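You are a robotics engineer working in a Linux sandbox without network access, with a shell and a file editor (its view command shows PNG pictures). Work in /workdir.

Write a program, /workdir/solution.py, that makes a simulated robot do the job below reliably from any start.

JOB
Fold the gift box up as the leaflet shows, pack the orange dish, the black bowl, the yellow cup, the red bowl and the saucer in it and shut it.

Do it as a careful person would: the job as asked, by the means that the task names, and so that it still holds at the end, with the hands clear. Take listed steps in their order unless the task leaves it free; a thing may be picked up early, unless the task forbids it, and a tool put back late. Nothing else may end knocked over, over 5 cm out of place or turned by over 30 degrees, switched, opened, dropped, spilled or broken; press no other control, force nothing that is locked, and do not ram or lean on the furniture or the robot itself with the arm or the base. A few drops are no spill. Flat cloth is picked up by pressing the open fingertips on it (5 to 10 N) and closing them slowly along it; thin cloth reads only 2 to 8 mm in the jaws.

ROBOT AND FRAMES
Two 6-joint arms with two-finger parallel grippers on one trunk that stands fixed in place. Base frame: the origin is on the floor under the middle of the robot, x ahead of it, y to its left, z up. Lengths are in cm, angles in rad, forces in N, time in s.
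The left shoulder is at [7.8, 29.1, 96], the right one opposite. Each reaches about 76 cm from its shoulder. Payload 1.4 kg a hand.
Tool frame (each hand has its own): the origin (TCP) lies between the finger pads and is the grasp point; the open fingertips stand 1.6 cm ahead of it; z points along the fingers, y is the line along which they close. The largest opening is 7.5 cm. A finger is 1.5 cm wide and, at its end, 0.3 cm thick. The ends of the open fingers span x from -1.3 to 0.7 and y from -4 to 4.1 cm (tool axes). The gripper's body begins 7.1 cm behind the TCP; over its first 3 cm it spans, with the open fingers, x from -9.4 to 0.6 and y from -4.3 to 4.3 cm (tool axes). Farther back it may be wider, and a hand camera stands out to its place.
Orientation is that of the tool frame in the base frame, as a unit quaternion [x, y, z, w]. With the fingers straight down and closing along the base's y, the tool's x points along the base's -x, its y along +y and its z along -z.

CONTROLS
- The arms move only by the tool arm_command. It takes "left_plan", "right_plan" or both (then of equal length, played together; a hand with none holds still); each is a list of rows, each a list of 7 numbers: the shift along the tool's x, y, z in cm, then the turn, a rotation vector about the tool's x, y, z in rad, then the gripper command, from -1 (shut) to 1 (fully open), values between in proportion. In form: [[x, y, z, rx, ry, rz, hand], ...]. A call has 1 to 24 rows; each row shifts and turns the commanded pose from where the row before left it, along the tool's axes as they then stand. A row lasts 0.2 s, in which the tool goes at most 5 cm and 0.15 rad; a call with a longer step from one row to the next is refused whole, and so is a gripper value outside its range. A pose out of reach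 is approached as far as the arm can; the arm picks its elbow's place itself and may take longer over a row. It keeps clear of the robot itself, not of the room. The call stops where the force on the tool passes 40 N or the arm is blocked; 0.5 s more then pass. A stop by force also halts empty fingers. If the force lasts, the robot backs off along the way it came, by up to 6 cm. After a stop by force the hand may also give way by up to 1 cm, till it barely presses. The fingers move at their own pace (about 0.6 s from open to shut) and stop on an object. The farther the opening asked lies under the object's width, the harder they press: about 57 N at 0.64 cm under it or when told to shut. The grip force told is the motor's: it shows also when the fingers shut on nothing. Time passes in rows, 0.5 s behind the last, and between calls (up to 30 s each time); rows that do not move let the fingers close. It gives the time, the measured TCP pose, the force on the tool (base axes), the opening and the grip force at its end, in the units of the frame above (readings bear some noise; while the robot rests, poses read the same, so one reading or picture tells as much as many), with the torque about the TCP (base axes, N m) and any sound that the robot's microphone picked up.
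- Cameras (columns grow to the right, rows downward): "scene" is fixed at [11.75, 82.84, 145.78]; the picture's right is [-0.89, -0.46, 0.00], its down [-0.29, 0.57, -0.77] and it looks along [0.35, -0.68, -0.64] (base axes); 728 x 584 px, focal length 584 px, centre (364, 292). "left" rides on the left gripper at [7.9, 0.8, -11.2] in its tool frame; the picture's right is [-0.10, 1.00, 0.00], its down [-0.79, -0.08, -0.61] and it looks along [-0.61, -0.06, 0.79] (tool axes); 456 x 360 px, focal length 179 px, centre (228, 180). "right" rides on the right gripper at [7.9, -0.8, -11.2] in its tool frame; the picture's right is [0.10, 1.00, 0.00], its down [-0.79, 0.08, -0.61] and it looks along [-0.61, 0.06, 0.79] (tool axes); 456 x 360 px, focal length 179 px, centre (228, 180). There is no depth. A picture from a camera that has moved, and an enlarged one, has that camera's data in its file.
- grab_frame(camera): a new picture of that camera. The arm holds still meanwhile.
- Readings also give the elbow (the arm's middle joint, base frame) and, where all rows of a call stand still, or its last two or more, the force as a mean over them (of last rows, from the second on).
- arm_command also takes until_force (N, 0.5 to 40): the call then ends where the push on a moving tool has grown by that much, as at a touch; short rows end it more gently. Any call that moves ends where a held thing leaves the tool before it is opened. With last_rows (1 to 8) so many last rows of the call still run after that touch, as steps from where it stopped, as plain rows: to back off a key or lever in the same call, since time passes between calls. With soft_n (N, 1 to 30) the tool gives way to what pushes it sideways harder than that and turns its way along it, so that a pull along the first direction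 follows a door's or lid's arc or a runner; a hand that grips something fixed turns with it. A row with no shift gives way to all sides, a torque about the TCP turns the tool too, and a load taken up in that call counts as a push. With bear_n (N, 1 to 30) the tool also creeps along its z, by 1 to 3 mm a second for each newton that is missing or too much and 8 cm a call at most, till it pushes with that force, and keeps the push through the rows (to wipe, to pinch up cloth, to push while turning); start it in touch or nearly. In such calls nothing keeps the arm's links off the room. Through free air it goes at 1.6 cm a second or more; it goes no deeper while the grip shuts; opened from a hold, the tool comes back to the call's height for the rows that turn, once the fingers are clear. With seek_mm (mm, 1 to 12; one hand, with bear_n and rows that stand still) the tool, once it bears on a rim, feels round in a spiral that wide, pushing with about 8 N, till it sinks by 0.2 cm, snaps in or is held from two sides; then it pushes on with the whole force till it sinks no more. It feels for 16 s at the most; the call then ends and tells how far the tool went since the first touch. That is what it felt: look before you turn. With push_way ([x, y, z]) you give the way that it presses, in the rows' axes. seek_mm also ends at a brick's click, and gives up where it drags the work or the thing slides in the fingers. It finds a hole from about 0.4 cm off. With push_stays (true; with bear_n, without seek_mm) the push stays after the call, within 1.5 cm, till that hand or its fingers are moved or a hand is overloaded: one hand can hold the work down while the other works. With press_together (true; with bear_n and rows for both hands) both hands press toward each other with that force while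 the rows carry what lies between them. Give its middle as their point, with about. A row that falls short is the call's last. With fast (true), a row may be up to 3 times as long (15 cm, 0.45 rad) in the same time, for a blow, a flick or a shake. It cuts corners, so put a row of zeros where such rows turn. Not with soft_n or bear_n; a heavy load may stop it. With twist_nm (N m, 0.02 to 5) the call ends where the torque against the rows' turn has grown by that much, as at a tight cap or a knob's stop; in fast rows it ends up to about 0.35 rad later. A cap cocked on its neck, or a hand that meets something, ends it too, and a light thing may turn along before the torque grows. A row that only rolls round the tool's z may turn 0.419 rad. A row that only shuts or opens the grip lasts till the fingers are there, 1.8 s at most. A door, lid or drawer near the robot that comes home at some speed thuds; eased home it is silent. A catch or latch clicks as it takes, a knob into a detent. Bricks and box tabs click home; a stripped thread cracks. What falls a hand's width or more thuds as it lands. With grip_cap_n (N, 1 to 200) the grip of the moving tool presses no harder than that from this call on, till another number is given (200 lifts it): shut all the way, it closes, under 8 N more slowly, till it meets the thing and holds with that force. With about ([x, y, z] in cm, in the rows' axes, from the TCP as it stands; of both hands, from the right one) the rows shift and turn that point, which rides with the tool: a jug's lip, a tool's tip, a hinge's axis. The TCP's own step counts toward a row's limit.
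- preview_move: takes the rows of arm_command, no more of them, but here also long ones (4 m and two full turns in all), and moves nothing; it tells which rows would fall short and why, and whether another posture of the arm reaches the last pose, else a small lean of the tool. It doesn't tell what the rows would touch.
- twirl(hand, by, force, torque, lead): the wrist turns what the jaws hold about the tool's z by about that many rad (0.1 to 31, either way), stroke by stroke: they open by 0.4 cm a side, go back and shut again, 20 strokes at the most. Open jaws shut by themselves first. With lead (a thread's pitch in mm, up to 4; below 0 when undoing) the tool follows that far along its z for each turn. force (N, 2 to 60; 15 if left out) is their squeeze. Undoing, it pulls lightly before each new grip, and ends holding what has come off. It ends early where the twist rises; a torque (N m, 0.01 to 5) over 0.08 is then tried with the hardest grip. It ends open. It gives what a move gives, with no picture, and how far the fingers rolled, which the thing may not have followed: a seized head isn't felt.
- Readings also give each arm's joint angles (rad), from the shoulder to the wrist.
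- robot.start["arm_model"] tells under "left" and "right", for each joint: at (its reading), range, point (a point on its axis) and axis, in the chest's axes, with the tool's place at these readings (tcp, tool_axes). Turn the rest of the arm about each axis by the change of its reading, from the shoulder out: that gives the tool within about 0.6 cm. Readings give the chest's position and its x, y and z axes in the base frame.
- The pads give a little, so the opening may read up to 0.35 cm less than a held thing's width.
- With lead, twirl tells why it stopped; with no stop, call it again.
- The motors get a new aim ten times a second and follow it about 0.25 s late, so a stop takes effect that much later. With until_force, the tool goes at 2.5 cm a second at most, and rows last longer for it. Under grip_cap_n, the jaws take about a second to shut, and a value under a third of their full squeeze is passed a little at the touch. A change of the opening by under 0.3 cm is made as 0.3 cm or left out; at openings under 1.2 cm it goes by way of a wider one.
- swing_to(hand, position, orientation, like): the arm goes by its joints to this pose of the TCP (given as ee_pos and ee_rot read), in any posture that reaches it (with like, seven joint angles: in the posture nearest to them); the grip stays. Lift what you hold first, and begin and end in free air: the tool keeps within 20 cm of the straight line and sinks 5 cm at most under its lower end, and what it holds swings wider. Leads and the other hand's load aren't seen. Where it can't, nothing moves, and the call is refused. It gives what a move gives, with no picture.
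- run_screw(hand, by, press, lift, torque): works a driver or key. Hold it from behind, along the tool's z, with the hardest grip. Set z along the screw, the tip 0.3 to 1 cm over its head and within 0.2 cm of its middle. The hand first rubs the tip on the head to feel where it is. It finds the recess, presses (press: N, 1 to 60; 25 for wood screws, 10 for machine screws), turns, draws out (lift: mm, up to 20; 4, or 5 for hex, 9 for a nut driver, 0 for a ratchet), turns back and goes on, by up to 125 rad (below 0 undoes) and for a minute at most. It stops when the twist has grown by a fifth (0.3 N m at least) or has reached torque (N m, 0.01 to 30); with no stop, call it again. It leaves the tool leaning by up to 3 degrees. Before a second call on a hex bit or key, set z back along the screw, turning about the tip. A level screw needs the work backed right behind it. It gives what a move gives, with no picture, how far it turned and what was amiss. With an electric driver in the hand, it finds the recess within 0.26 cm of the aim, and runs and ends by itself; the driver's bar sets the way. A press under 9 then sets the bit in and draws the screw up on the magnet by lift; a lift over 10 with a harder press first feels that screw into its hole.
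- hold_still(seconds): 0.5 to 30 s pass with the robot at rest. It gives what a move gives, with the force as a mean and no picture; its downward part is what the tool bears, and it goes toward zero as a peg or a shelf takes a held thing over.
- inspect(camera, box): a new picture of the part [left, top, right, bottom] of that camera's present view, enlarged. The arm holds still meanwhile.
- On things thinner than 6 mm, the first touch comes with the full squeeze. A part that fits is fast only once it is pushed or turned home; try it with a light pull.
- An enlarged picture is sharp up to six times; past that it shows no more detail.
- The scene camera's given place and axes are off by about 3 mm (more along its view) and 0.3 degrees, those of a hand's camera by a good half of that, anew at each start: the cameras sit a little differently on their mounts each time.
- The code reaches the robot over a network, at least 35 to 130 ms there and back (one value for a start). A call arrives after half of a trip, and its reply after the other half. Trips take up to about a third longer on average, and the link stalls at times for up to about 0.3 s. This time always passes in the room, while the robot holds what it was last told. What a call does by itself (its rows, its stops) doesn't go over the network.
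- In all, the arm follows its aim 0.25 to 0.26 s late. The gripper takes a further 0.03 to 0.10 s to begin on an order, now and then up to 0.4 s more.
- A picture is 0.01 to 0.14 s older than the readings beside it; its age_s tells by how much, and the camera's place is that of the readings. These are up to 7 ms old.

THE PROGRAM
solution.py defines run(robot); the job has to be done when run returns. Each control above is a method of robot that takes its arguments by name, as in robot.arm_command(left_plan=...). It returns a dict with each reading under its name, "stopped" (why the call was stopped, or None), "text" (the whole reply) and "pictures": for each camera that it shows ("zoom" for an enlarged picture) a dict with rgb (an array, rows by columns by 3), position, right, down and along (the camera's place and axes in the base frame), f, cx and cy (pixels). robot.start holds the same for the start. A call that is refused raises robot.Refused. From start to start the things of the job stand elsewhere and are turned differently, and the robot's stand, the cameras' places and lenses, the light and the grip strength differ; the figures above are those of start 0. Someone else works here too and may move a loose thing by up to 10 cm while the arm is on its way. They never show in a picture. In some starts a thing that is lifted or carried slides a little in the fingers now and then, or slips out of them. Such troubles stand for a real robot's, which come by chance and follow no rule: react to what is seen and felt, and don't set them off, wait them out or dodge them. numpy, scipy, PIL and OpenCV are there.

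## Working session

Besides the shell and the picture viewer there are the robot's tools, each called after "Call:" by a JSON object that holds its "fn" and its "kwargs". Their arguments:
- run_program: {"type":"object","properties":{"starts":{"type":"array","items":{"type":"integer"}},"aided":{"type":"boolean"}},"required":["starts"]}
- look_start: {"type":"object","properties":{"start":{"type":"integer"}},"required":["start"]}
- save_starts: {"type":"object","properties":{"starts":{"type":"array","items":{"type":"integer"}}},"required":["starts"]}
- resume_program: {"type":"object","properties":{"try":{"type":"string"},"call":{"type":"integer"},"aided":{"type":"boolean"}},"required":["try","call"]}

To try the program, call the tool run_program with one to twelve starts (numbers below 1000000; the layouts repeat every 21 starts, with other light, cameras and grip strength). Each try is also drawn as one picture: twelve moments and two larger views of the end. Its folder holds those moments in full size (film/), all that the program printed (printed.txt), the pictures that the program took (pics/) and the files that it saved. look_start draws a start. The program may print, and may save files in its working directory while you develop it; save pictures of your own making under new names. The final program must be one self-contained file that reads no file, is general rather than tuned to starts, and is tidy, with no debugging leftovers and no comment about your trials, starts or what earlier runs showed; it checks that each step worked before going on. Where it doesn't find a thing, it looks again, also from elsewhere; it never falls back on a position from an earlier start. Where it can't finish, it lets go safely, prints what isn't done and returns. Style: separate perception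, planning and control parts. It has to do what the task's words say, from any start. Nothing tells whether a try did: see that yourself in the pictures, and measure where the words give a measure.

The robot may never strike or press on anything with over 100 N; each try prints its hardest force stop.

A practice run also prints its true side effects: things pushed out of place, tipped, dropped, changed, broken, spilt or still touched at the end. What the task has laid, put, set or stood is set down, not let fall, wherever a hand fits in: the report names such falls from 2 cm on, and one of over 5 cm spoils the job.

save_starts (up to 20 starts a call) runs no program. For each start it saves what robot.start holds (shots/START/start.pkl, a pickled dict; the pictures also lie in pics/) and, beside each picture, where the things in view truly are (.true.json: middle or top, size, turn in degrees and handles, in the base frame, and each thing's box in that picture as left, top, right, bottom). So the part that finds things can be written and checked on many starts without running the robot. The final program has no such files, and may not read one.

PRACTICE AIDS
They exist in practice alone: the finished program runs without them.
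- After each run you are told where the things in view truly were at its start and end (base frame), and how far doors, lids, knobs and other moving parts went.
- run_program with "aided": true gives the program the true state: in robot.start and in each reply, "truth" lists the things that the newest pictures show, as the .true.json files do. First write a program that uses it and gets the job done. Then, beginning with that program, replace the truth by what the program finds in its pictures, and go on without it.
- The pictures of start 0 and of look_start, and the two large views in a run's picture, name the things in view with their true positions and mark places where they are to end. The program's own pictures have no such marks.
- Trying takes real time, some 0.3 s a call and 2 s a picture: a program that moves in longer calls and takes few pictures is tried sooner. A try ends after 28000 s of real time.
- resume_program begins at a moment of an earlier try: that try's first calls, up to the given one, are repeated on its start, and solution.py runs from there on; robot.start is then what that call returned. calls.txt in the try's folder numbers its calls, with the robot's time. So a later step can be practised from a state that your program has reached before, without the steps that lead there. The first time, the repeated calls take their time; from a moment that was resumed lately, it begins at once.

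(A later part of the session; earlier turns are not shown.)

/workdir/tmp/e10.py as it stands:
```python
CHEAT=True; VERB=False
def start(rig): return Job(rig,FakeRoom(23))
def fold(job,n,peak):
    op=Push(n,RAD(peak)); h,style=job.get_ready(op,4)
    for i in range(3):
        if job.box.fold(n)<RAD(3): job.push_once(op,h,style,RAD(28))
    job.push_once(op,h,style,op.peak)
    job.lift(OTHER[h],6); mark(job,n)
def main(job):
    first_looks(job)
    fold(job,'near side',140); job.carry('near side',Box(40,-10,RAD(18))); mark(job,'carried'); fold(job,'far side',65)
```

```bash
cd /workdir; for d in $(ls -d runs/* | sort -V | tail -2); do echo $d; grep -v ' at \[' $d/log.txt | cut -c1-150; done
```

```text
runs/032_start2
0 t0 first sh0.98/326/2 box 40.2,-2.6,-11/39.8,-2.5,-11 
 choose Push near side ('left', [0.0, 1.0, 0.52, -0.35], (array([10.4,  0. ]), array([22.,  0.,  0.]), 240)) 1.8s
3 t11 look sh0.97/167/2 box 40.2,-2.6,-11/39.8,-2.5,-11 
7 t19 look sh0.96/141/2 box 40.2,-2.7,-11/39.8,-2.5,-11 
   11 t24 aim 6 got 117/-0 dep 0.0 mis 1.3 lead 0.0 box [39.8, -2.5] -11.0 0 F [ 1. -1. -1.] [ -3.   0. -19.]
13 t28 look sh0.96/156/0 box 40.2,-2.6,-11/39.8,-2.5,-11 
   17 t33 aim 7 got 117/-0 dep 0.0 mis 1.3 lead 0.0 box [39.8, -2.5] -11.0 0 F [ 1. -1. -1.] [ -3.  -0. -18.]
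19 t37 look sh0.96/155/0 box 40.2,-2.6,-11/39.8,-2.5,-11 
   23 t43 aim 6 got 116/-0 dep 0.0 mis 0.9 lead 0.0 box [39.8, -2.4] -11.0 0 F [ 1. -0. -0.] [ -3.   0. -19.]
25 t46 look sh0.94/153/0 box 40.2,-2.6,-11/39.8,-2.5,-11 
   29 t52 aim 6 got 116/-0 dep 0.0 mis 1.0 lead 0.0 box [39.8, -2.4] -11.0 0 F [ 2. -1. -1.] [ -3.   0. -18.]
31 t56 look sh0.96/154/0 box 40.2,-2.5,-11/39.8,-2.4,-11 
MARK 32 near side
 choose Bend near side ('left', [0.0, 1.0, 0.0], None) 0.2s
35 t66 look sh0.97/148/12 box 40.2,-3.0,-11/39.8,-2.4,-11 
36 TXT left hand SHORT: row 5 (row 5: the arm would meet the robot's body; short by 1.5 cm and 0.0 rad)
37 TXT left hand SHORT: row 2 (row 2: the arm would meet the robot's body; short by 0.5 cm and 0.0 rad)
38 TXT left hand SHORT: row 1 (row 1: the arm would meet the robot's body; short by 1.3 cm and 0.017 rad)
39 TXT left hand SHORT: row 1 (row 1: the arm would meet the robot's body; short by 1.2 cm and 0.035 rad)
^^^^^^^^^^^^^^^^^^^^^^^^^^^^^^^^^^^^^^^^^^^^^^^
  File "solution.py", line 1501, in insist
    if self.rig.move({hand: path}, speed, **options):
       ~~~~~~~~~~~~~^^^^^^^^^^^^^^^^^^^^^^^^^^^^^^^^
  File "solution.py", line 1691, in move
    r=_move(self,goals,speed,free,**k)
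  File "solution.py", line 1384, in move
    aims = arm.aims(path, speed * 0.2, min(0.13, speed * 0.025))
  File "solution.py", line 1297, in aims
    q_next, lag_next = self.joints_for(goal, q)
                       ~~~~~~~~~~~~~~~^^^^^^^^^
  File "solution.py", line 1278, in joints_for
    raise Failed(f"the {self.hand} hand can't reach {np.round(goal.point)}")
sol.Failed: the left hand can't reach [ 32. -11.  78.]

runs/032_start10
0 t0 first sh0.92/203/2 box 40.0,-16.1,5/40.1,-16.2,5 
 choose Push near side ('left', [-5.82, 1.0, 0.52, -0.35], (array([10.4, -5.8]), array([22.,  0.,  0.]), 240)) 1.5s
3 t8 look sh0.98/216/13 box 40.0,-16.1,5/40.1,-16.2,5 
7 TXT left hand SHORT: row 3 (row 3: the arm would meet the other arm; short by 2.9 cm and 0.052 rad)
8 t18 look sh0.96/149/7 box 39.9,-16.2,5/40.1,-16.2,5 
11 TXT left hand SHORT: row 1 (row 1: the arm would meet the other arm; short by 1.1 cm and 0.017 rad)
   14 t24 aim 6 got 7/-0 dep 0.6 mis 0.2 lead 0.0 box [40.1, -16.5] 6.0 1 F [11. -1.  1.] [ -4.   0. -18.]
15 TXT left hand SHORT: row 2 (row 2: the arm would meet the other arm; short by 0.7 cm and 0.017 rad)
   16 t24 aim 11 got 3/-0 dep 0.4 mis 0.2 lead -0.1 box [40.2, -16.5] 7.0 1 F [13. -4.  0.] [ -3.  -0. -19.]
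17 TXT left hand SHORT: row 5 (row 5: the arm would meet the robot's body; short by 0.6 cm and 0.017 rad)
18 t26 look sh0.94/130/9 box 39.9,-16.8,6/40.2,-16.4,6 ns 3/-0
19 TXT left hand SHORT: row 2 (row 2: the arm would meet the other arm; short by 4.2 cm and 0.105 rad)
23 TXT left hand SHORT: row 5 (row 5: the arm would meet the other arm; short by 1.5 cm and 0.017 rad)
   24 t32 aim 15 got 13/0 dep 0.7 mis 0.2 lead 0.0 box [40.2, -16.4] 6.0 2 F [ 9. -9. -2.] [ -2.   1. -21.]
25 TXT left hand SHORT: row 8 (row 8: the arm would meet the other arm; short by 1.1 cm and 0.0 rad)
26 t35 look sh0.96/127/2 box 40.1,-16.6,5/40.4,-16.3,5 ns 2/-0
31 STOP stopped in row 5 (left hand): the force on the tool passed its limit at 40 
   32 t42 aim 15 got 3/-0 dep 0.0 mis 0.4 lead 0.0 box [40.4, -16.2] 5.0 0 F [ 1.  4. -1.] [-0. -0.  1.]
33 TXT left hand SHORT: row 5 (row 5: the arm would meet the other arm; short by 1.0 cm and 0.017 rad)
34 t44 look sh0.96/142/2 box 40.2,-16.8,6/40.5,-16.3,6 
35 TXT left hand SHORT: row 1 (row 1: the arm would meet the other arm; short by 1.3 cm and 0.035 rad)
36 TXT left hand SHORT: row 1 (row 1: the arm would meet the other arm; short by 1.7 cm and 0.07 rad)
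37 TXT left hand SHORT: row 1 (row 1: the arm would meet the other arm; short by 1.6 cm and 0.052 rad)
   40 t50 aim 8 got 164/0 dep 1.3 mis 0.4 lead 0.0 box [46.5, -13.3] -1.0 0 F [-1.  1.  3.] [-2. -0. -2.]
41 TXT left hand SHORT: row 10 (row 10: the arm would meet the other arm; short by 1.5 cm and 0.035 rad)
42 t52 NOFIT sh0.29/36/24 box 40.2,-16.8,6/46.5,-13.3,-1 
   CHEAT [] True
MARK 43 near side
 choose Bend near side ('right', [0.0, -1.0, 0.0], None) 0.2s
47 t65 look sh0.93/165/8 box 46.4,-13.3,-1/46.6,-13.3,-1 
55 t83 NOFIT sh0.10/10/0 box 40.0,-10.0,18/41.7,-14.9,1 ns 50±10/-0
   CHEAT ['near side'] True
MARK 55 carried
 choose Push far side ('right', [0.0, -1.0, 0.35, -0.12], (array([-10.4,   0. ]), array([-22.,   0.,   0.]), 60)) 1.4s
57 TXT left hand SHORT: row 1 (row 1: joint 4 at its end (1 is at the shoulder); short by 0.7 cm and 0.0 rad)
58 t91 look sh0.97/178/2 box 41.5,-14.9,1/41.9,-15.3,1 
60 STOP stopped in row 10 (left hand): the force on the tool passed its limit at 40
61 STOP stopped in row 11 (left hand): the force on the tool passed its limit at 40
62 STOP stopped in row 10 (left hand): the arm was blocked (hand on something outsi
63 STOP stopped in row 20 (left hand): the arm was blocked (hand on something outsi
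65 t115 NOFIT sh0.54/57/23 box 41.5,-14.9,1/42.8,-16.9,1 
   CHEAT [] True
   71 t121 aim 7 got 173/-0 dep 2.0 mis 2.5 lead 0.0 box [36.9, -17.8] -12.0 0 F [-4.  4. -3.] [ 3.  3. -5.]
73 t124 NOFIT sh0.16/20/11 box 42.7,-16.8,1/36.3,-18.0,-13 
   CHEAT [] True
77 TXT left hand SHORT: row 1 (row 1: the arm would meet the robot's body; short by 1.2 cm and 0.07 rad)
   79 t131 aim 7 got 176/-0 dep 0.0 mis 0.5 lead 0.0 box [30.8, -18.4] -30.0 0 F [ 2.  3. -3.] [  3.  -1. -10.]
81 t134 look sh0.98/163/35 box 35.7,-19.3,-24/35.9,-19.3,-25 
   86 t140 aim 5 got 25/-0 dep 1.9 mis 1.0 lead 0.0 box [34.9, -18.7] -26.0 0 F [-9.  2.  0.] [  3.  -0. -11.]
   88 t141 aim 10 got 25/-0 dep 1.9 mis 1.0 lead -1.2 box [34.9, -18.7] -26.0 0 F [-9.  3. -1.] [  3.  -0. -11.]
   90 t142 aim 16 got 54/-0 dep 1.9 mis 2.9 lead -2.0 box [30.5, -19.5] -40.0 0 F [-6.  2. -2.] [  3.  -0. -11.]
92 t145 NOFIT sh0.10/11/16 box 35.7,-19.3,-24/30.0,-19.5,-41 fs 8±12/-0
   CHEAT ['far side'] True
   98 t153 aim 6 got 41/-0 dep 1.9 mis 2.3 lead 0.0 box [25.9, -19.0] -54.0 0 F [-8.  5. -4.] [  3.  -0. -11.]
100 t156 NOFIT sh0.27/34/9 box 29.9,-19.5,-41/25.9,-19.1,-54 
   CHEAT [] True
MARK 101 far side
```

```bash
cd /workdir; ls; wc -l src/*.py dev/* tmp/e10.py; cat src/a_head.py src/b_models.py
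```

```text
__pycache__
dev
pics
runs
shots
solution.py
src
start0
tmp
   74 src/a_head.py
  301 src/b_models.py
  402 src/c_see.py
  429 src/d_plan.py
  226 src/e_control.py
  177 src/f_job.py
   19 dev/base0.py
  115 dev/dbg.py
   87 dev/exp.py
   49 dev/kin.py
   19 dev/lib.py
    7 dev/mk.sh
   12 dev/pics.py
   22 dev/util.py
   17 dev/v.sh
   11 tmp/e10.py
 1967 total
"""Fold a mailer box from its flat blank, pack five dishes in it and shut it.

Parts: models (arm, hand, box), perception, planning, control and the job itself.
Lengths are in cm, forces in N and angles in rad unless a name or a comment says degrees.
"""
import itertools
import math

import cv2
import numpy as np
from scipy.spatial import ConvexHull, cKDTree
from scipy.spatial.transform import Rotation

TABLE = 74.0
UP = np.array([0.0, 0.0, 1.0])
HANDS = {"left": 1.0, "right": -1.0}
OTHER = {"left": "right", "right": "left"}
DEG = math.pi / 180
SQUARE = math.pi / 2


class Failed(Exception):
    """A step of the job could not be done."""


def vec(*values):
    return np.array(values, float)


def unit(v):
    v = np.asarray(v, float)
    return v / np.linalg.norm(v)


def turn(rotvec):
    """Rotation matrix of a rotation vector."""
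    return cv2.Rodrigues(np.asarray(rotvec, float))[0]


def rotvec_of(matrix):
    return Rotation.from_matrix(matrix).as_rotvec()


def rx(a):
    return turn((a, 0, 0))


def ry(a):
    return turn((0, a, 0))


def rz(a):
    return turn((0, 0, a))


def axes(z, x):
    """Orientation with the given z axis and its x axis as near to x as can be."""
    z = unit(z)
    x = unit(np.asarray(x, float) - np.dot(x, z) * z)
    return np.stack([x, np.cross(z, x), z], 1)


def dot(a, b):
    return (a * b).sum(-1)


def steps(first, last, step):
    """Evenly spaced values after first, up to last, at most a step apart."""
    return np.linspace(first, last, math.ceil(abs(last - first) / step + 1e-6) + 1)[1:]


def wrap(a):
    return (a + math.pi) % (2 * math.pi) - math.pi


# ======================================================================================
# Models: the arm and the hand
# ======================================================================================

JOINT_LOW = vec(-2.583, -1.536, 0.39, -1.536, 0.035, -2.059)
JOINT_HIGH = vec(3.019, 2.059, 3.054, 1.536, 3.107, 2.059)
JOINT_STIFFNESS = vec(80, 80, 80, 10, 10, 10)               # N m / rad
JOINT_SLACK = vec(4.0, 17.0, 6.0, 11.0, 8.5, 5.0) / 1000    # lag that friction causes
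UPPER_ARM = 26.4
FOREARM = math.hypot(24.5, 6.0)
FOREARM_KINK = math.atan2(6.0, 24.5)
WRIST_LINK = 7.4
WRIST_TO_TCP = vec(4.4, 0, 16.63)
FULL_OPENING = 7.5
TIP = vec(0.15, 0, 1.6)                                     # between the fingertips, tool frame


def arm_base(hand):
    return vec(6, 30 * HANDS[hand], 96)


def arm_plane(heading):
    """The outward and the sideways direction of an arm."""
    cos, sin = np.cos(heading), np.sin(heading)
    return np.stack([cos, sin, 0 * cos], -1), np.stack([-sin, cos, 0 * cos], -1)


def arm_chain(hand, q):
    """TCP, tool orientation, and the shoulder, elbow and two wrist points, of one or many postures."""
    s = HANDS[hand]
    out, side = arm_plane(-s * q[..., 0])

    def ahead(pitch):
        return np.cos(pitch)[..., None] * out - np.sin(pitch)[..., None] * UP

    forearm = q[..., 1] + q[..., 2] - SQUARE
    hand_pitch = forearm + q[..., 3]
    shoulder = arm_base(hand) + 2 * out
    elbow = shoulder + UPPER_ARM * ahead(q[..., 1] - SQUARE)
    pitch = elbow + FOREARM * ahead(forearm - FOREARM_KINK)
    wrist = pitch + WRIST_LINK * ahead(hand_pitch)
    yaw, roll = s * (q[..., 4:5] - SQUARE), -s * q[..., 5:6]
    z = np.cos(yaw) * ahead(hand_pitch) + np.sin(yaw) * side
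    y = (np.cos(roll) * (np.cos(yaw) * side - np.sin(yaw) * ahead(hand_pitch))
         + np.sin(roll) * ahead(hand_pitch - SQUARE))
    rot = np.stack([np.cross(y, z), y, z], -1)
    return wrist + rot @ WRIST_TO_TCP, rot, (shoulder, elbow, pitch, wrist)


def forward(hand, q):
    return arm_chain(hand, q)[:2]


def inverse(hand, tcp, rot):
    """Joint angles for one or many tool poses; NaN beyond the arm's length."""
    s = HANDS[hand]
    d = tcp - rot @ WRIST_TO_TCP - arm_base(hand)
    heading = np.arctan2(d[..., 1], d[..., 0])
    out, side = arm_plane(heading)
    y, z = rot[..., 1], rot[..., 2]
    pitch = wrap(np.arctan2(-z[..., 2], dot(z, out)) - SQUARE) + SQUARE
    yaw = np.arcsin(np.clip(dot(z, side), -1, 1))
    cos, sin = np.cos(pitch), np.sin(pitch)
    roll = np.arctan2(dot(y, out) * sin + y[..., 2] * cos,
                      dot(y, side) * np.cos(yaw) + (y[..., 2] * sin - dot(y, out) * cos) * np.sin(yaw))
    far, up = dot(d, out) - 2 - WRIST_LINK * cos, d[..., 2] + WRIST_LINK * sin
    c = (far ** 2 + up ** 2 - UPPER_ARM ** 2 - FOREARM ** 2) / (2 * UPPER_ARM * FOREARM)
    bend = np.arccos(np.where(np.abs(c) <= 1, c, np.nan))
    q2 = np.arctan2(far, up) - np.arctan2(FOREARM * np.sin(bend), UPPER_ARM + FOREARM * c)
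    q3 = bend + FOREARM_KINK
    return np.stack([-s * heading, q2, q3, pitch - (q2 + q3 - SQUARE), SQUARE + s * yaw, -s * roll], -1)


def joint_margin(q):
    """Distance of the nearest joint from its limit; negative when the pose is out of reach."""
    return np.nan_to_num(np.minimum(q - JOINT_LOW, JOINT_HIGH - q).min(-1), nan=-1.0)


def jacobian(hand, q, point):
    """Velocity of a point riding on the tool (cm) and the tool's spin, per joint (6 x 6)."""
    s = HANDS[hand]
    _, rot, (shoulder, elbow, pitch, wrist) = arm_chain(hand, q)
    side = arm_plane(-s * q[..., 0])[1]
    across = np.cross(wrist - pitch, side) / WRIST_LINK
    spin = np.stack([0 * side - s * UP, side, side, side, s * across, -s * rot[..., 2]], -2)
    at = np.stack([0 * side + arm_base(hand), shoulder, elbow, pitch, wrist, wrist], -2)
    return np.concatenate([np.cross(spin, point[..., None, :] - at), spin], -1).swapaxes(-1, -2)


def give(hand, q, point, force, moment):
    """How far the soft joints have to be commanded beyond q to exert a load (moment in N cm)."""
    load = np.concatenate([force, moment], -1)
    return dot(jacobian(hand, q, point).swapaxes(-1, -2), load[..., None, :]) / 100 / JOINT_STIFFNESS


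def corners(xs, ys, zs):
    return np.array([(x, y, z) for x in xs for y in ys for z in zs], float)


def hand_hulls(opening):
    """The hand as convex point sets in its tool frame: two fingers of four parts, body and camera."""
    sections = [(1.6, -0.4, 0.25), (-1.0, -3.0, 0.55), (-3.4, -5.6, 1.6), (-5.0, -9.6, 2.6),
                (-7.1, -9.6, 2.2)]              # along a finger: z, least x, thickness
    hulls = []
    for side in (-1, 1):
        rings = [corners((x, 0.7), (side * opening / 2, side * (opening / 2 + t)), (z,))
                 for z, x, t in sections]
        hulls += [np.vstack(pair) for pair in zip(rings, rings[1:])]
    hulls.append(corners((-9.4, 0.7), (-4.4, 4.4), (-7.1, -10.1)))
    hulls.append(np.array([(3.0 * math.cos(a) - 4.4, 3.0 * math.sin(a), z)
                           for a in np.arange(8) * math.pi / 4 for z in (-10, -20)]))
    hulls.append(corners((-1.5, 7.0), (-1.5, 1.5), (-12.2, -13.8)))
    hulls.append(corners((6.6, 10.0), (-2.2, 2.2), (-10.3, -13.8)))
    return hulls


def link_hulls(hand, q):
    """Upper arm, forearm and wrist as convex point sets in the base frame."""
    joints = arm_chain(hand, q)[2]
    ball = np.vstack([np.eye(3), -np.eye(3), corners((-1, 1), (-1, 1), (-1, 1)) * 0.6])
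    return [np.vstack([a + ball * radius, b + ball * radius])
            for a, b, radius in zip(joints, joints[1:], (6.5, 6.5, 4.5))]


HAND_BALLS = np.array([(0, 0, 0.3, 1.3), (-1.8, 0, -2.6, 2.6), (-2, 2, -7.6, 3.4), (-2, -2, -7.6, 3.4),
                       (-7, 2, -7.6, 3.4), (-7, -2, -7.6, 3.4), (-4.4, 0, -12, 3.4), (-4.4, 0, -17, 3.8),
                       (3, 0, -13, 1.9), (8.3, 0, -12, 2.8)])


def arm_balls(hand, q, opening=0.0):
    """Centres and radii of balls that stand for the arm in one or many postures."""
    tcp, rot, (shoulder, elbow, pitch, wrist) = arm_chain(hand, q)
    spread = vec(0, opening / 2, 0, 0)
    balls = np.vstack([HAND_BALLS[:2] - spread, HAND_BALLS[:2] + spread, HAND_BALLS[2:]])
    centres = [tcp + rot @ ball[:3] for ball in balls] + [wrist, pitch]
    centres += [pitch + k / 4 * (elbow - pitch) for k in (1, 2, 3, 4)]
    centres += [elbow + k / 3 * (shoulder - elbow) for k in (1, 2)]
    return np.stack(centres, -2), np.concatenate([balls[:, 3], [4.2, 4.5, 5, 5.5, 6, 6.5, 6.5, 6.5]])


# ======================================================================================
# Models: the box
# ======================================================================================
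# Box frame: origin on the table under the middle of the floor, y toward the lid, z up.
# "Near" panels lie at negative x, "far" ones at positive x.  A crease reads 0 when flat.

CARD = 0.3
CREASE_STIFFNESS = 4.1          # N cm / rad for each cm of crease
CREASE_YIELD = 13 * DEG         # a crease keeps nothing of a fold up to this angle
CREASE_KEEPS = 0.655            # and about this share of what goes beyond it


class Panel:
    def __init__(self, name, parent, hinge, outward, outline):
        self.name, self.parent = name, parent
        self.hinge = vec(*hinge, 0)
        self.outward = vec(*outward, 0)
        self.axis = np.cross(self.outward, UP)
        self.outline = np.array(outline, float)
        self.length = float(((self.outline - hinge) @ outward).max())
        self.stiffness = CREASE_STIFFNESS * np.ptp((self.outline - hinge) @ self.axis[:2])


def mirrored(half):
    return half + [(-x, y) for x, y in half[::-1]]


def blank_panels():
    """The panels of the blank as it lies flat, parents first."""
    panels = [
        Panel("floor", None, (0, 0), (0, 1), mirrored([(8.15, -8.67), (8.15, 8.66)])),
        Panel("front wall", "floor", (0, -8.67), (0, -1), mirrored([(8.33, -8.67), (8.33, -13.77)])),
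        Panel("wall top", "front wall", (0, -13.77), (0, -1), mirrored([(7.9, -13.77), (7.9, -14.45)])),
        Panel("inner wall", "wall top", (0, -14.45), (0, -1),
              mirrored([(7.9, -14.45), (7.6, -19.33), (6.25, -19.33), (6.1, -19.65), (2.9, -19.65),
                        (2.75, -19.33)])),
        Panel("back wall", "floor", (0, 8.66), (0, 1), mirrored([(8.17, 8.66), (8.17, 13.74)])),
        Panel("lid", "back wall", (0, 13.74), (0, 1), mirrored([(7.7, 13.74), (7.7, 30.05)])),
        Panel("flap", "lid", (0, 30.05), (0, 1), mirrored([(7.25, 30.05), (6.05, 34.3)])),
    ]
    for side, s in (("near", -1), ("far", 1)):
        for name, parent, hinge, outward, outline in (
                ("side", "floor", (8.15, 0), (1, 0),
                 [(8.15, -8.32), (13.27, -8.32), (13.27, 8.32), (8.15, 8.32)]),
                ("front ear", side + " side", (10.8, -8.32), (0, -1),
                 [(8.48, -8.32), (13.07, -8.32), (13.07, -12.35), (12.1, -14.3), (8.48, -14.3)]),
                ("back ear", side + " side", (10.8, 8.32), (0, 1),
                 [(8.48, 8.32), (13.07, 8.32), (13.07, 12.2), (12.1, 14.1), (8.48, 14.1)]),
                ("wing", "lid", (7.7, 22), (1, 0),
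                 [(7.7, 29.38), (12.0, 27.75), (12.0, 19.1), (11.1, 17.3), (10.3, 16.05),
                  (9.44, 15.1), (8.6, 14.6), (7.7, 14.44)])):
            panels.append(Panel(f"{side} {name}", parent, (s * hinge[0], hinge[1]),
                                (s * outward[0], outward[1]), [(s * x, y) for x, y in outline]))
    return {p.name: p for p in panels}


PANELS = blank_panels()
NAMES = list(PANELS)
SLOTS = [[(s * x, y) for x, y in ((2.67, -7.8), (6.34, -7.8), (6.34, -8.25), (2.67, -8.25))]
         for s in (-1, 1)]


def creases_of(name):
    return ["wall top", "inner wall"] if name == "inner wall" else [name]


def kept_angle(name, peak):
    """The angle that a panel springs back to from its farthest fold."""
    return CREASE_KEEPS * max(0.0, peak - CREASE_YIELD * len(creases_of(name)))


def peak_for(name, angle):
    return angle / CREASE_KEEPS + CREASE_YIELD * len(creases_of(name))


def crease_moment(name, angle, rest):
    """What it takes to hold a panel at an angle, when it lay at rest at another."""
    return PANELS[name].stiffness / len(creases_of(name)) * (angle - max(rest, kept_angle(name, angle)))


class Box:
    """Where the box stands and how far each crease is folded."""

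    def __init__(self, x, y, yaw, angles=None):
        self.x, self.y, self.yaw = x, y, yaw
        self.angles = dict(angles or dict.fromkeys(NAMES[1:], 0.0))

    def copy(self, **changes):
        box = Box(self.x, self.y, self.yaw, self.angles)
        box.angles.update(changes)
        return box

    def fold(self, name):
        """A panel's angle; the inner wall's is taken over both creases at the top of the front wall."""
        return sum(self.angles[crease] for crease in creases_of(name))

    def folded(self, name, angle):
        return self.copy(**dict.fromkeys(creases_of(name), angle / len(creases_of(name))))

    def placed(self, x, y, yaw):
        return Box(x, y, yaw, self.angles)

    @property
    def rot(self):
        return rz(self.yaw)

    def point(self, local):
        return vec(self.x, self.y, TABLE) + self.rot @ np.asarray(local, float)

    def local(self, point):
        return (np.asarray(point, float) - vec(self.x, self.y, TABLE)) @ self.rot

    def frames(self):
        """Per panel (R, t), taking points of the flat blank's middle plane to the base frame."""
        frames = {"floor": (self.rot, vec(self.x, self.y, TABLE + CARD / 2))}
        for name in NAMES[1:]:
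            panel = PANELS[name]
            rot, shift = frames[panel.parent]
            own = turn(panel.axis * self.angles[name])
            frames[name] = (rot @ own, shift + rot @ (panel.hinge - own @ panel.hinge))
        return frames

    def hinge(self, name):
        """A crease's middle, its axis, and the outward and upward ways of its panel at angle 0."""
        panel = PANELS[name]
        rot, shift = self.frames()[panel.parent]
        return rot @ panel.hinge + shift, rot @ panel.axis, rot @ panel.outward, rot[:, 2]


def inside(outline, points):
    """Which of the 2-d points lie in the polygon."""
    a, b = outline[None], np.roll(outline, -1, 0)[None]
    x, y = points[:, :1], points[:, 1:2]
    spans = (a[..., 1] > y) != (b[..., 1] > y)
    cross = a[..., 0] + (y - a[..., 1]) * (b[..., 0] - a[..., 0]) / (b[..., 1] - a[..., 1] + 1e-12)
    return (spans & (x < cross)).sum(1) % 2 == 1



def card_samples(spacing=1.1):
    """Points all over the flat blank, with the index of the panel that each lies on."""
    rows = []
    for k, panel in enumerate(PANELS.values()):
        low, high = panel.outline.min(0), panel.outline.max(0)
        grid = np.array(list(itertools.product(np.arange(low[0] + 0.6, high[0], spacing),
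                                               np.arange(low[1] + 0.6, high[1], spacing))))
        rim = [a + (b - a) * part for a, b in zip(panel.outline, np.roll(panel.outline, -1, 0))
               for part in steps(0, 1, 0.7 / np.linalg.norm(b - a))]
        rows += [(k, x, y, 0) for x, y in (*grid[inside(panel.outline, grid)], *rim)]
    rows = np.array(rows)
    return rows[:, 0].astype(int), rows[:, 1:]


CARD_PANEL, CARD_POINT = card_samples()


def card_points(box):
    frames = box.frames()
    rots, shifts = (np.array([frames[name][k] for name in NAMES]) for k in (0, 1))
    return np.einsum("nij,nj->ni", rots[CARD_PANEL], CARD_POINT) + shifts[CARD_PANEL]
```

```bash
cd /workdir; cat src/d_plan.py
```

```text
# ======================================================================================
# Planning: the hand's poses for each operation
# ======================================================================================

NO_FORCE = np.zeros(3)


class Goal:
    """Where a point of the tool is truly to be, and the force it is to exert there."""

    def __init__(self, point, rot, at=TIP, opening=None, force=NO_FORCE, moment=NO_FORCE):
        self.point, self.rot, self.at = np.asarray(point, float), rot, np.asarray(at, float)
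        self.opening, self.force, self.moment = opening, np.asarray(force, float), np.asarray(moment, float)

    @property
    def tcp(self):
        return self.point - self.rot @ self.at

    def but(self, shift=NO_FORCE, **changes):
        values = {**vars(self), **changes}
        values["point"] = values["point"] + shift
        return Goal(**values)

    def toward(self, other, part):
        """The goal a part of the way to another one."""
        start = self.tcp + self.rot @ other.at
        moment = self.moment + np.cross(self.point - start, self.force)
        return Goal(start + part * (other.point - start),
                    self.rot @ turn(part * rotvec_of(self.rot.T @ other.rot)), other.at,
                    other.opening, self.force + part * (other.force - self.force), moment + part * (other.moment - moment))


def unloaded(goal):
    return goal.but(force=NO_FORCE, moment=NO_FORCE)


class Section:
    """The cross-section of a crease at a place along it, with a hand that stands across it.

    The hand can be either way round (flip), lean along the crease and roll about it.
    """

    def __init__(self, box, name, along, flip, lean, roll=0.0):
        at, self.axis, self.out, self.up = box.hinge(creases_of(name)[0])
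        self.name, self.rest, self.roll = name, box.fold(name), roll
        self.origin = at + along * self.axis
        self.link = PANELS["wall top"].length if name == "inner wall" else 0.0
        self.length = INNER_WALL_DEPTH if name == "inner wall" else PANELS[name].length
        self.upright = turn(self.out * lean) @ axes(-self.up, flip * self.axis)
        self.outer = vec(0, np.sign(self.upright[:, 1] @ self.out), 0)
        self.corner = 0.5 * abs(math.sin(lean))         # a leaning fingertip's corner is lower by this

    def spin(self, angle):
        return turn(self.axis * angle)

    def on_panel(self, angle, out, up=0.0):
        return (self.origin + self.link * self.spin(angle / 2) @ self.out
                + self.spin(angle) @ (out * self.out + up * self.up))

    def edge(self, angle):
        """The outer corner of the panel's free edge."""
        return self.on_panel(angle, self.length, -CARD / 2)

    def fingertip(self, angle, overlap):
        """Where the pushing fingertip is, and where it touches: on the edge, later on the panel's back."""
        if angle < SQUARE + self.roll:
            return self.edge(angle) - overlap * self.spin(self.roll) @ self.up, self.edge(angle)
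        return (self.on_panel(angle, self.length - overlap, -CARD / 2),) * 2

    def push(self, angle, overlap, moment=0.0, thrust=0.0):
        """The outer finger behind the panel, turning it and thrusting it toward its crease."""
        tip, contact = self.fingertip(angle, overlap)
        lever = np.linalg.norm(contact - self.on_panel(angle, -self.link / 2))
        force = self.spin(angle) @ (moment / lever * self.up - thrust * self.out)
        slant = self.rest - self.roll
        opening = float(np.clip((overlap * math.cos(slant) + CARD) / math.sin(slant) + 1.3, 2.2, 5.0))
        return Goal(tip + self.corner * self.up, self.spin(self.roll) @ self.upright,
                    TIP + self.outer * opening / 2, opening, force, np.cross(contact - tip, force))

    def pushed_to(self, point, overlap):
        """The panel's angle and the finger's overlap that best explain a fingertip's place, and the misfit."""
        angles, overlaps = np.arange(0, 3.3, 0.01), np.arange(max(0.0, overlap - 1), overlap + 2, 0.1)
        tips = np.array([self.fingertip(a, 0)[0] for a in angles])
        ways = np.array([self.fingertip(a, 1)[0] for a in angles]) - tips
        misses = np.cross(tips[:, None] + overlaps[:, None] * ways[:, None] + self.corner * self.up - point, self.axis)
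        costs = dot(misses, misses) + 0.1 * (overlaps - overlap) ** 2
        row, column = np.unravel_index(costs.argmin(), costs.shape)
        return angles[row], overlaps[column], math.sqrt(costs.min())

    def fork(self, angle, bite, press=0.0, inner_gap=0.0, outer_gap=0.0):
        """The jaws astride the panel, holding it at an angle unless there are gaps."""
        roll = max(0.0, angle - SQUARE)
        slant = angle - roll
        width = (bite * math.cos(slant) + CARD) / math.sin(slant)
        opening = min(width + inner_gap + outer_gap, FULL_OPENING)
        tip = self.edge(angle) + self.spin(roll) @ ((outer_gap - opening / 2) * self.out
                                                    + (self.corner - bite) * self.up)
        if inner_gap:
            return Goal(tip, self.spin(roll) @ self.upright, TIP, opening)
        moment = crease_moment(self.name, angle, self.rest) * self.axis + np.cross(tip - self.origin, press * UP)
        return Goal(tip, self.spin(roll) @ self.upright, TIP, max(0.0, width - 0.35), -press * UP, moment)

    def grip(self, angle, out, opening=0.0):
        """The jaws flat on the panel's faces, their tips that far out from the crease."""
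        moment = 0.0 if opening else crease_moment(self.name, angle, self.rest)
        return Goal(self.on_panel(angle, out), self.spin(angle - SQUARE) @ self.upright, TIP, opening,
                    moment=moment * self.axis)


INNER_WALL_DEPTH = 4.88         # between the tabs
LEANS = np.arange(-40, 41, 10) * DEG


class Hold:
    """Presses the box onto the table with shut fingers."""

    name = None

    def __init__(self, spots, press):
        self.spots, self.press = spots, press

    def styles(self, box):
        leans = [vec(0, 0, 0)] + [rz(a) @ vec(22 * DEG, 0, 0) for a in np.arange(8) * 45 * DEG]
        lying = card_points(box.placed(0, 0, 0))
        lying = cKDTree(lying[lying[:, 2] < TABLE + 0.4, :2])
        spots = [spot for spot in self.spots if lying.query(spot)[0] < 0.9]
        return itertools.product(spots, leans, np.arange(6) * 60 * DEG)

    def awkwardness(self, style):
        return 0.5 * np.linalg.norm(style[1])

    def support(self, box, style):
        return [box.point((*style[0], 0))]

    def goals(self, box, style):
        spot, lean, spin = style
        rot = box.rot @ turn(lean) @ axes(-UP, rz(spin)[:, 0])
        return [Goal(box.point((*spot, CARD)), rot, TIP, 0.0, -self.press * UP)]


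class Operation:
    """Something that one hand does to a panel, with the other holding the box down if need be."""

    holding = None

    def __init__(self, name, peak):
        self.name, self.peak = name, peak
        self.panel = panel = PANELS[creases_of(name)[0]]
        rim = (PANELS[name].outline - panel.hinge[:2]) @ np.column_stack([panel.outward[:2], panel.axis[:2]])
        edge = rim[rim[:, 0] > rim[:, 0].max() - 0.01, 1]
        self.places = (-1.5, 0, 1.5) if name == "inner wall" else np.linspace(edge.min() + 2.5, edge.max() - 2.5, 3)

    def section(self, box, style):
        return Section(box, self.name, *style)

    def angles(self, box):
        return np.linspace(box.fold(self.name), self.peak, 4)

    def shapes(self, box):
        return [box.folded(self.name, angle) for angle in self.angles(box)]

    def mismatch(self, style, spot):
        """How ill a spot for the holding hand suits a style of the working one."""
        return 0.0


class Push(Operation):
    """Folds a panel up from the table with one finger, against the hand that holds the box."""

    OVERLAP = 1.1

    def __init__(self, name, peak):
        super().__init__(name, peak)
        panel = self.panel
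        depths = (9, 11.5) if name == "flap" else (10, 12.5, 18.5)
        self.holding = Hold([tuple((panel.hinge + along * panel.axis - inward * panel.outward)[:2])
                             for along in self.places for inward in depths], 18.0)

    def styles(self, box):
        return itertools.product(self.places, (1, -1), LEANS, (-7 * DEG, -20 * DEG, -33 * DEG))

    def awkwardness(self, style):
        return abs(style[2]) + 0.02 * abs(style[0]) + 0.5 * abs(style[3] + 20 * DEG)

    def mismatch(self, style, spot):
        return 0.05 * ((spot - self.panel.hinge[:2]) @ self.panel.axis[:2] - style[0]) ** 2

    def support(self, box, style):
        crease = self.section(box, style)
        return [crease.origin, crease.edge(0)]

    def overlap(self, crease):
        return float(np.clip((crease.edge(crease.rest) - crease.origin) @ crease.up + CARD / 2, 0, self.OVERLAP))

    def goal(self, crease, angle, overlap):
        moment = crease_moment(self.name, angle, crease.rest)
        thrust = np.interp(angle, vec(25, 80) * DEG, (11 if overlap < 0.2 else 6, 3.5))
        return crease.push(angle, overlap, moment, thrust)

    def goals(self, box, style):
        crease = self.section(box, style)
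        return [self.goal(crease, angle, self.OVERLAP if k else self.overlap(crease))
                for k, angle in enumerate(self.angles(box))]


class Bend(Operation):
    """Folds a raised panel with one hand: the jaws close astride its edge and roll about the crease."""

    PRESS = 8.0

    def styles(self, box):
        return itertools.product(self.places, (1, -1), LEANS)

    def awkwardness(self, style):
        return abs(style[2]) + 0.02 * abs(style[0])

    def support(self, box, style):
        crease = self.section(box, style)
        return [crease.origin + k * crease.axis for k in (-2, 2)]

    def bite(self, crease):
        return float(np.clip((crease.edge(crease.rest) - crease.origin) @ crease.up - 0.2, 1.3, 2.6))

    def angles(self, box):
        return [max(box.fold(self.name), 20 * DEG), min(SQUARE, self.peak), self.peak]

    def goals(self, box, style):
        crease = self.section(box, style)
        first, *others = self.angles(box)
        return [crease.fork(first, self.bite(crease), 0, 0.7, 0.7)] + [
            crease.fork(angle, self.bite(crease), self.PRESS) for angle in others]


class Swing(Operation):
    """Folds an ear: the jaws take it from above and turn about its upright crease."""

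    OUT, BITE = 3.6, 2.4
    holding = Hold([(-4, -4), (4, -4), (-4, 4), (4, 4), (0, 17), (0, 25), (0, -16.5)], 14.0)

    def styles(self, box):
        upward = np.sign(box.hinge(self.name)[1][2])
        return itertools.product([upward * (2.27 - self.BITE)], (1, -1), upward * SQUARE + LEANS[2:-2])

    def awkwardness(self, style):
        return abs(abs(style[2]) - SQUARE)

    def support(self, box, style):
        return [box.point((0, 0, 0))]

    def goals(self, box, style):
        crease = self.section(box, style)
        return [crease.grip(angle, self.OUT, 1.0) for angle in self.angles(box)]


# ======================================================================================
# Planning: reach, clearance, routes and the place of the box
# ======================================================================================
# A margin is positive when all is well; one unit is about a centimetre or a tenth of a radian.

HAND_PARTS = hand_hulls(0.0)[4:]
HAND_PLANES = [np.unique(ConvexHull(part).equations.round(5), axis=0) for part in HAND_PARTS]
PLATFORM_FRONT, PLATFORM_TOP = 16.3, 89.0
BENT_ELBOW = 0.68
AMPLE = 1.5


def hand_margin(goal, points, gripped):
    """Clearance of the hand from the table and from points, of which some may be between the jaws."""
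    local = (points - goal.tcp) @ goal.rot
    from_finger = np.column_stack([local[:, 0], np.abs(local[:, 1]) - goal.opening / 2, local[:, 2]])[~gripped]
    margin = AMPLE
    for k, planes in enumerate(HAND_PLANES):
        near = from_finger if k < 4 else local
        if len(near):
            margin = min(margin, (near @ planes[:, :3].T + planes[:, 3]).max(1).min() - (0.15 if k < 2 else 0.5))
    for k, hull in enumerate(hand_hulls(goal.opening)):
        if k not in (0, 4):
            margin = min(margin, (hull @ goal.rot[2]).min() + goal.tcp[2] - TABLE - (0.5 if k in (1, 5) else 1.0))
    return margin


def posture_margin(q):
    return np.minimum(10 * joint_margin(q) - 1, np.nan_to_num(10 * (q[..., 2] - BENT_ELBOW), nan=-9))


class Places:
    """Many places of the box at once, as rows of x, y and yaw."""

    def __init__(self, rows):
        self.rows = np.array(rows, float)
        out, side = arm_plane(self.rows[:, 2])
        self.rot = np.stack([out, side, 0 * out + UP], -1)
        self.shift = self.rows * vec(1, 1, 0)

    def points(self, point):
        return self.rot @ point + self.shift

    def postures(self, hand, goal):
        """Joint angles at a goal of the box frame, and those to command for its load."""
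        q = inverse(hand, self.points(goal.tcp), self.rot @ goal.rot)
        return q, q + give(hand, q, self.points(goal.point), self.rot @ goal.force, self.rot @ goal.moment)

    def reach_margin(self, hand, goals):
        margins = []
        for goal in goals:
            q, command = self.postures(hand, goal)
            wrist_lag = np.nan_to_num(np.linalg.norm((command - q)[:, 3:], axis=1))
            margins += [posture_margin(q), 10 * joint_margin(command), 20 * (0.28 - wrist_lag)]
        return np.min(margins, 0)


def balls_margin(first, second):
    """The least gap between each posture's balls and a set of other balls."""
    (centres, radii), (others, other_radii) = first, second
    gaps = np.linalg.norm(centres[..., None, :] - others.reshape(-1, 3), axis=-1)
    return (gaps - radii[:, None] - np.resize(other_radii, gaps.shape[-1])).min((-1, -2))


def platform_margin(balls):
    centres, radii = balls
    beyond = np.maximum(centres[..., [0, 2]] - vec(PLATFORM_FRONT, PLATFORM_TOP), 0)
    return (np.linalg.norm(beyond, axis=-1) - radii)[..., :-4].min(-1) - 1.5


class Way:
    """One way of doing an operation, with its goals in the box frame."""

    def __init__(self, hand, style, goals, support, margin, awkwardness):
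        self.hand, self.style, self.goals, self.support = hand, style, goals, support
        self.margin, self.awkwardness = margin, awkwardness
        self.holder = None


class Planner:
    def __init__(self, room):
        self.room = room

    def room_margin(self, balls, tree):
        """Clearance of postures from the robot's platform and from a tree of points."""
        centres, radii = balls
        return np.minimum(platform_margin(balls), (tree.query(centres, distance_upper_bound=15)[0] - radii).min(-1))

    def ways(self, operation, box, shapes=None):
        """The ways in which a hand keeps clear of the box itself."""
        box = box.placed(0, 0, 0)
        clouds = []
        for shape in shapes or operation.shapes(box):
            points = card_points(shape.placed(0, 0, 0))
            raised = points[:, 2] > TABLE + 0.6
            gripped = np.isin(CARD_PANEL, [NAMES.index(n) for n in creases_of(operation.name) if n])
            clouds.append((points[raised], gripped[raised]))
        ways = []
        for style in operation.styles(box):
            goals = operation.goals(box, style)
            margin = min(hand_margin(goal, *cloud) for goal, cloud in zip(itertools.cycle(goals), clouds))
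            if margin > 0:
                ways += [Way(hand, style, goals, operation.support(box, style), margin, operation.awkwardness(style))
                         for hand in HANDS]
        return ways

    def way_margin(self, way, places):
        support = np.min([self.room.table_margin(places.points(point)) for point in way.support], 0)
        return np.minimum(np.minimum(places.reach_margin(way.hand, way.goals), support - 1), way.margin)

    def ranked(self, ways, box):
        """The ways that are open where the box stands, with their margins and balls, likely best first."""
        place = Places([(box.x, box.y, box.yaw)])
        rated = [(self.way_margin(way, place)[0], way) for way in ways]
        tree = cKDTree(self.room.obstacles())
        found = []
        for margin, way in rated:
            if margin > 0:
                q = np.concatenate([q for goal in way.goals for q in place.postures(way.hand, goal)])
                balls = arm_balls(way.hand, q, max(goal.opening for goal in way.goals))
                margin = min(margin, self.room_margin((balls[0][::2], balls[1]), tree).min(), platform_margin(balls).min())
                if margin > 0:
                    found.append((margin, way, balls))
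        return sorted(found, key=lambda row: row[1].awkwardness - row[0])

    def choose(self, operation, box):
        """The best way of doing an operation where the box stands, or None."""
        workers = self.ranked(self.ways(operation, box), box)
        if not operation.holding or not workers:
            return workers[0][1] if workers else None
        holders = self.ranked(self.ways(operation.holding, box, operation.shapes(box)), box)
        best, best_score = None, -math.inf
        for (margin, way, balls), (hold_margin, holder, hold_balls) in itertools.product(workers, holders):
            awkwardness = way.awkwardness + holder.awkwardness + operation.mismatch(way.style, holder.style[0])
            if holder.hand != way.hand and min(margin, hold_margin) - awkwardness > best_score:
                least = min(margin, hold_margin, balls_margin(balls, hold_balls).min() / 2 - 1.2)
                if least > 0 and least - awkwardness > best_score:
                    best, best_score, way.holder = way, least - awkwardness, holder
        return best

    def route(self, hand, start, end, opening, box, other_balls):
        """Goals that take a hand from one posture to another, clear of everything."""
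        points = card_points(box)
        tree = cKDTree(np.vstack([self.room.obstacles(), points[points[:, 2] > TABLE + 0.6]]))

        def margins(q):
            centres, radii = balls = arm_balls(hand, q, opening)
            return np.min([self.room_margin(balls, tree), (centres[..., 2] - radii).min(-1) - TABLE,
                           balls_margin(balls, other_balls) - 2], 0)

        def lifted(q, height):
            tcp, rot = forward(hand, q)
            raised = inverse(hand, tcp + height * UP, rot)
            return raised if posture_margin(raised) > -0.5 else q - vec(0, height / 50, 0, 0, 0, 0)

        generator = np.random.default_rng(0)
        ends = np.minimum(margins(np.array([start, end])), 2.5) - 0.3
        for attempt in range(400):
            height = (0, 4, 8, 14)[attempt % 4]
            vias = [start, lifted(start, height), lifted(end, height), end]
            if attempt >= 4:
                via = (vias[1] + vias[2]) / 2 + generator.normal(size=6) * min(0.6, 0.1 + attempt / 300)
                if posture_margin(via) < 0:
                    continue
                vias.insert(2, via)
            path = np.array([a + part * (b - a) for a, b in zip(vias, vias[1:])
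                             for part in steps(0, 1, 0.07 / (np.abs((b - a) * vec(1, 1, 1, 0.6, 0.6, 0.6)).max() + 1e-6))])
            tcps, rots = forward(hand, path)
            wanted = np.min([ends[k] + 0.3 * np.linalg.norm(tcps - forward(hand, q)[0], axis=1)
                             for k, q in enumerate((start, end))], 0)
            if (margins(path) >= np.minimum(wanted, 2.5)).all():
                return [Goal(tcp + rot @ TIP, rot, TIP, opening) for tcp, rot in zip(tcps, rots)]
        raise Failed(f"no clear route for the {hand} hand")
```

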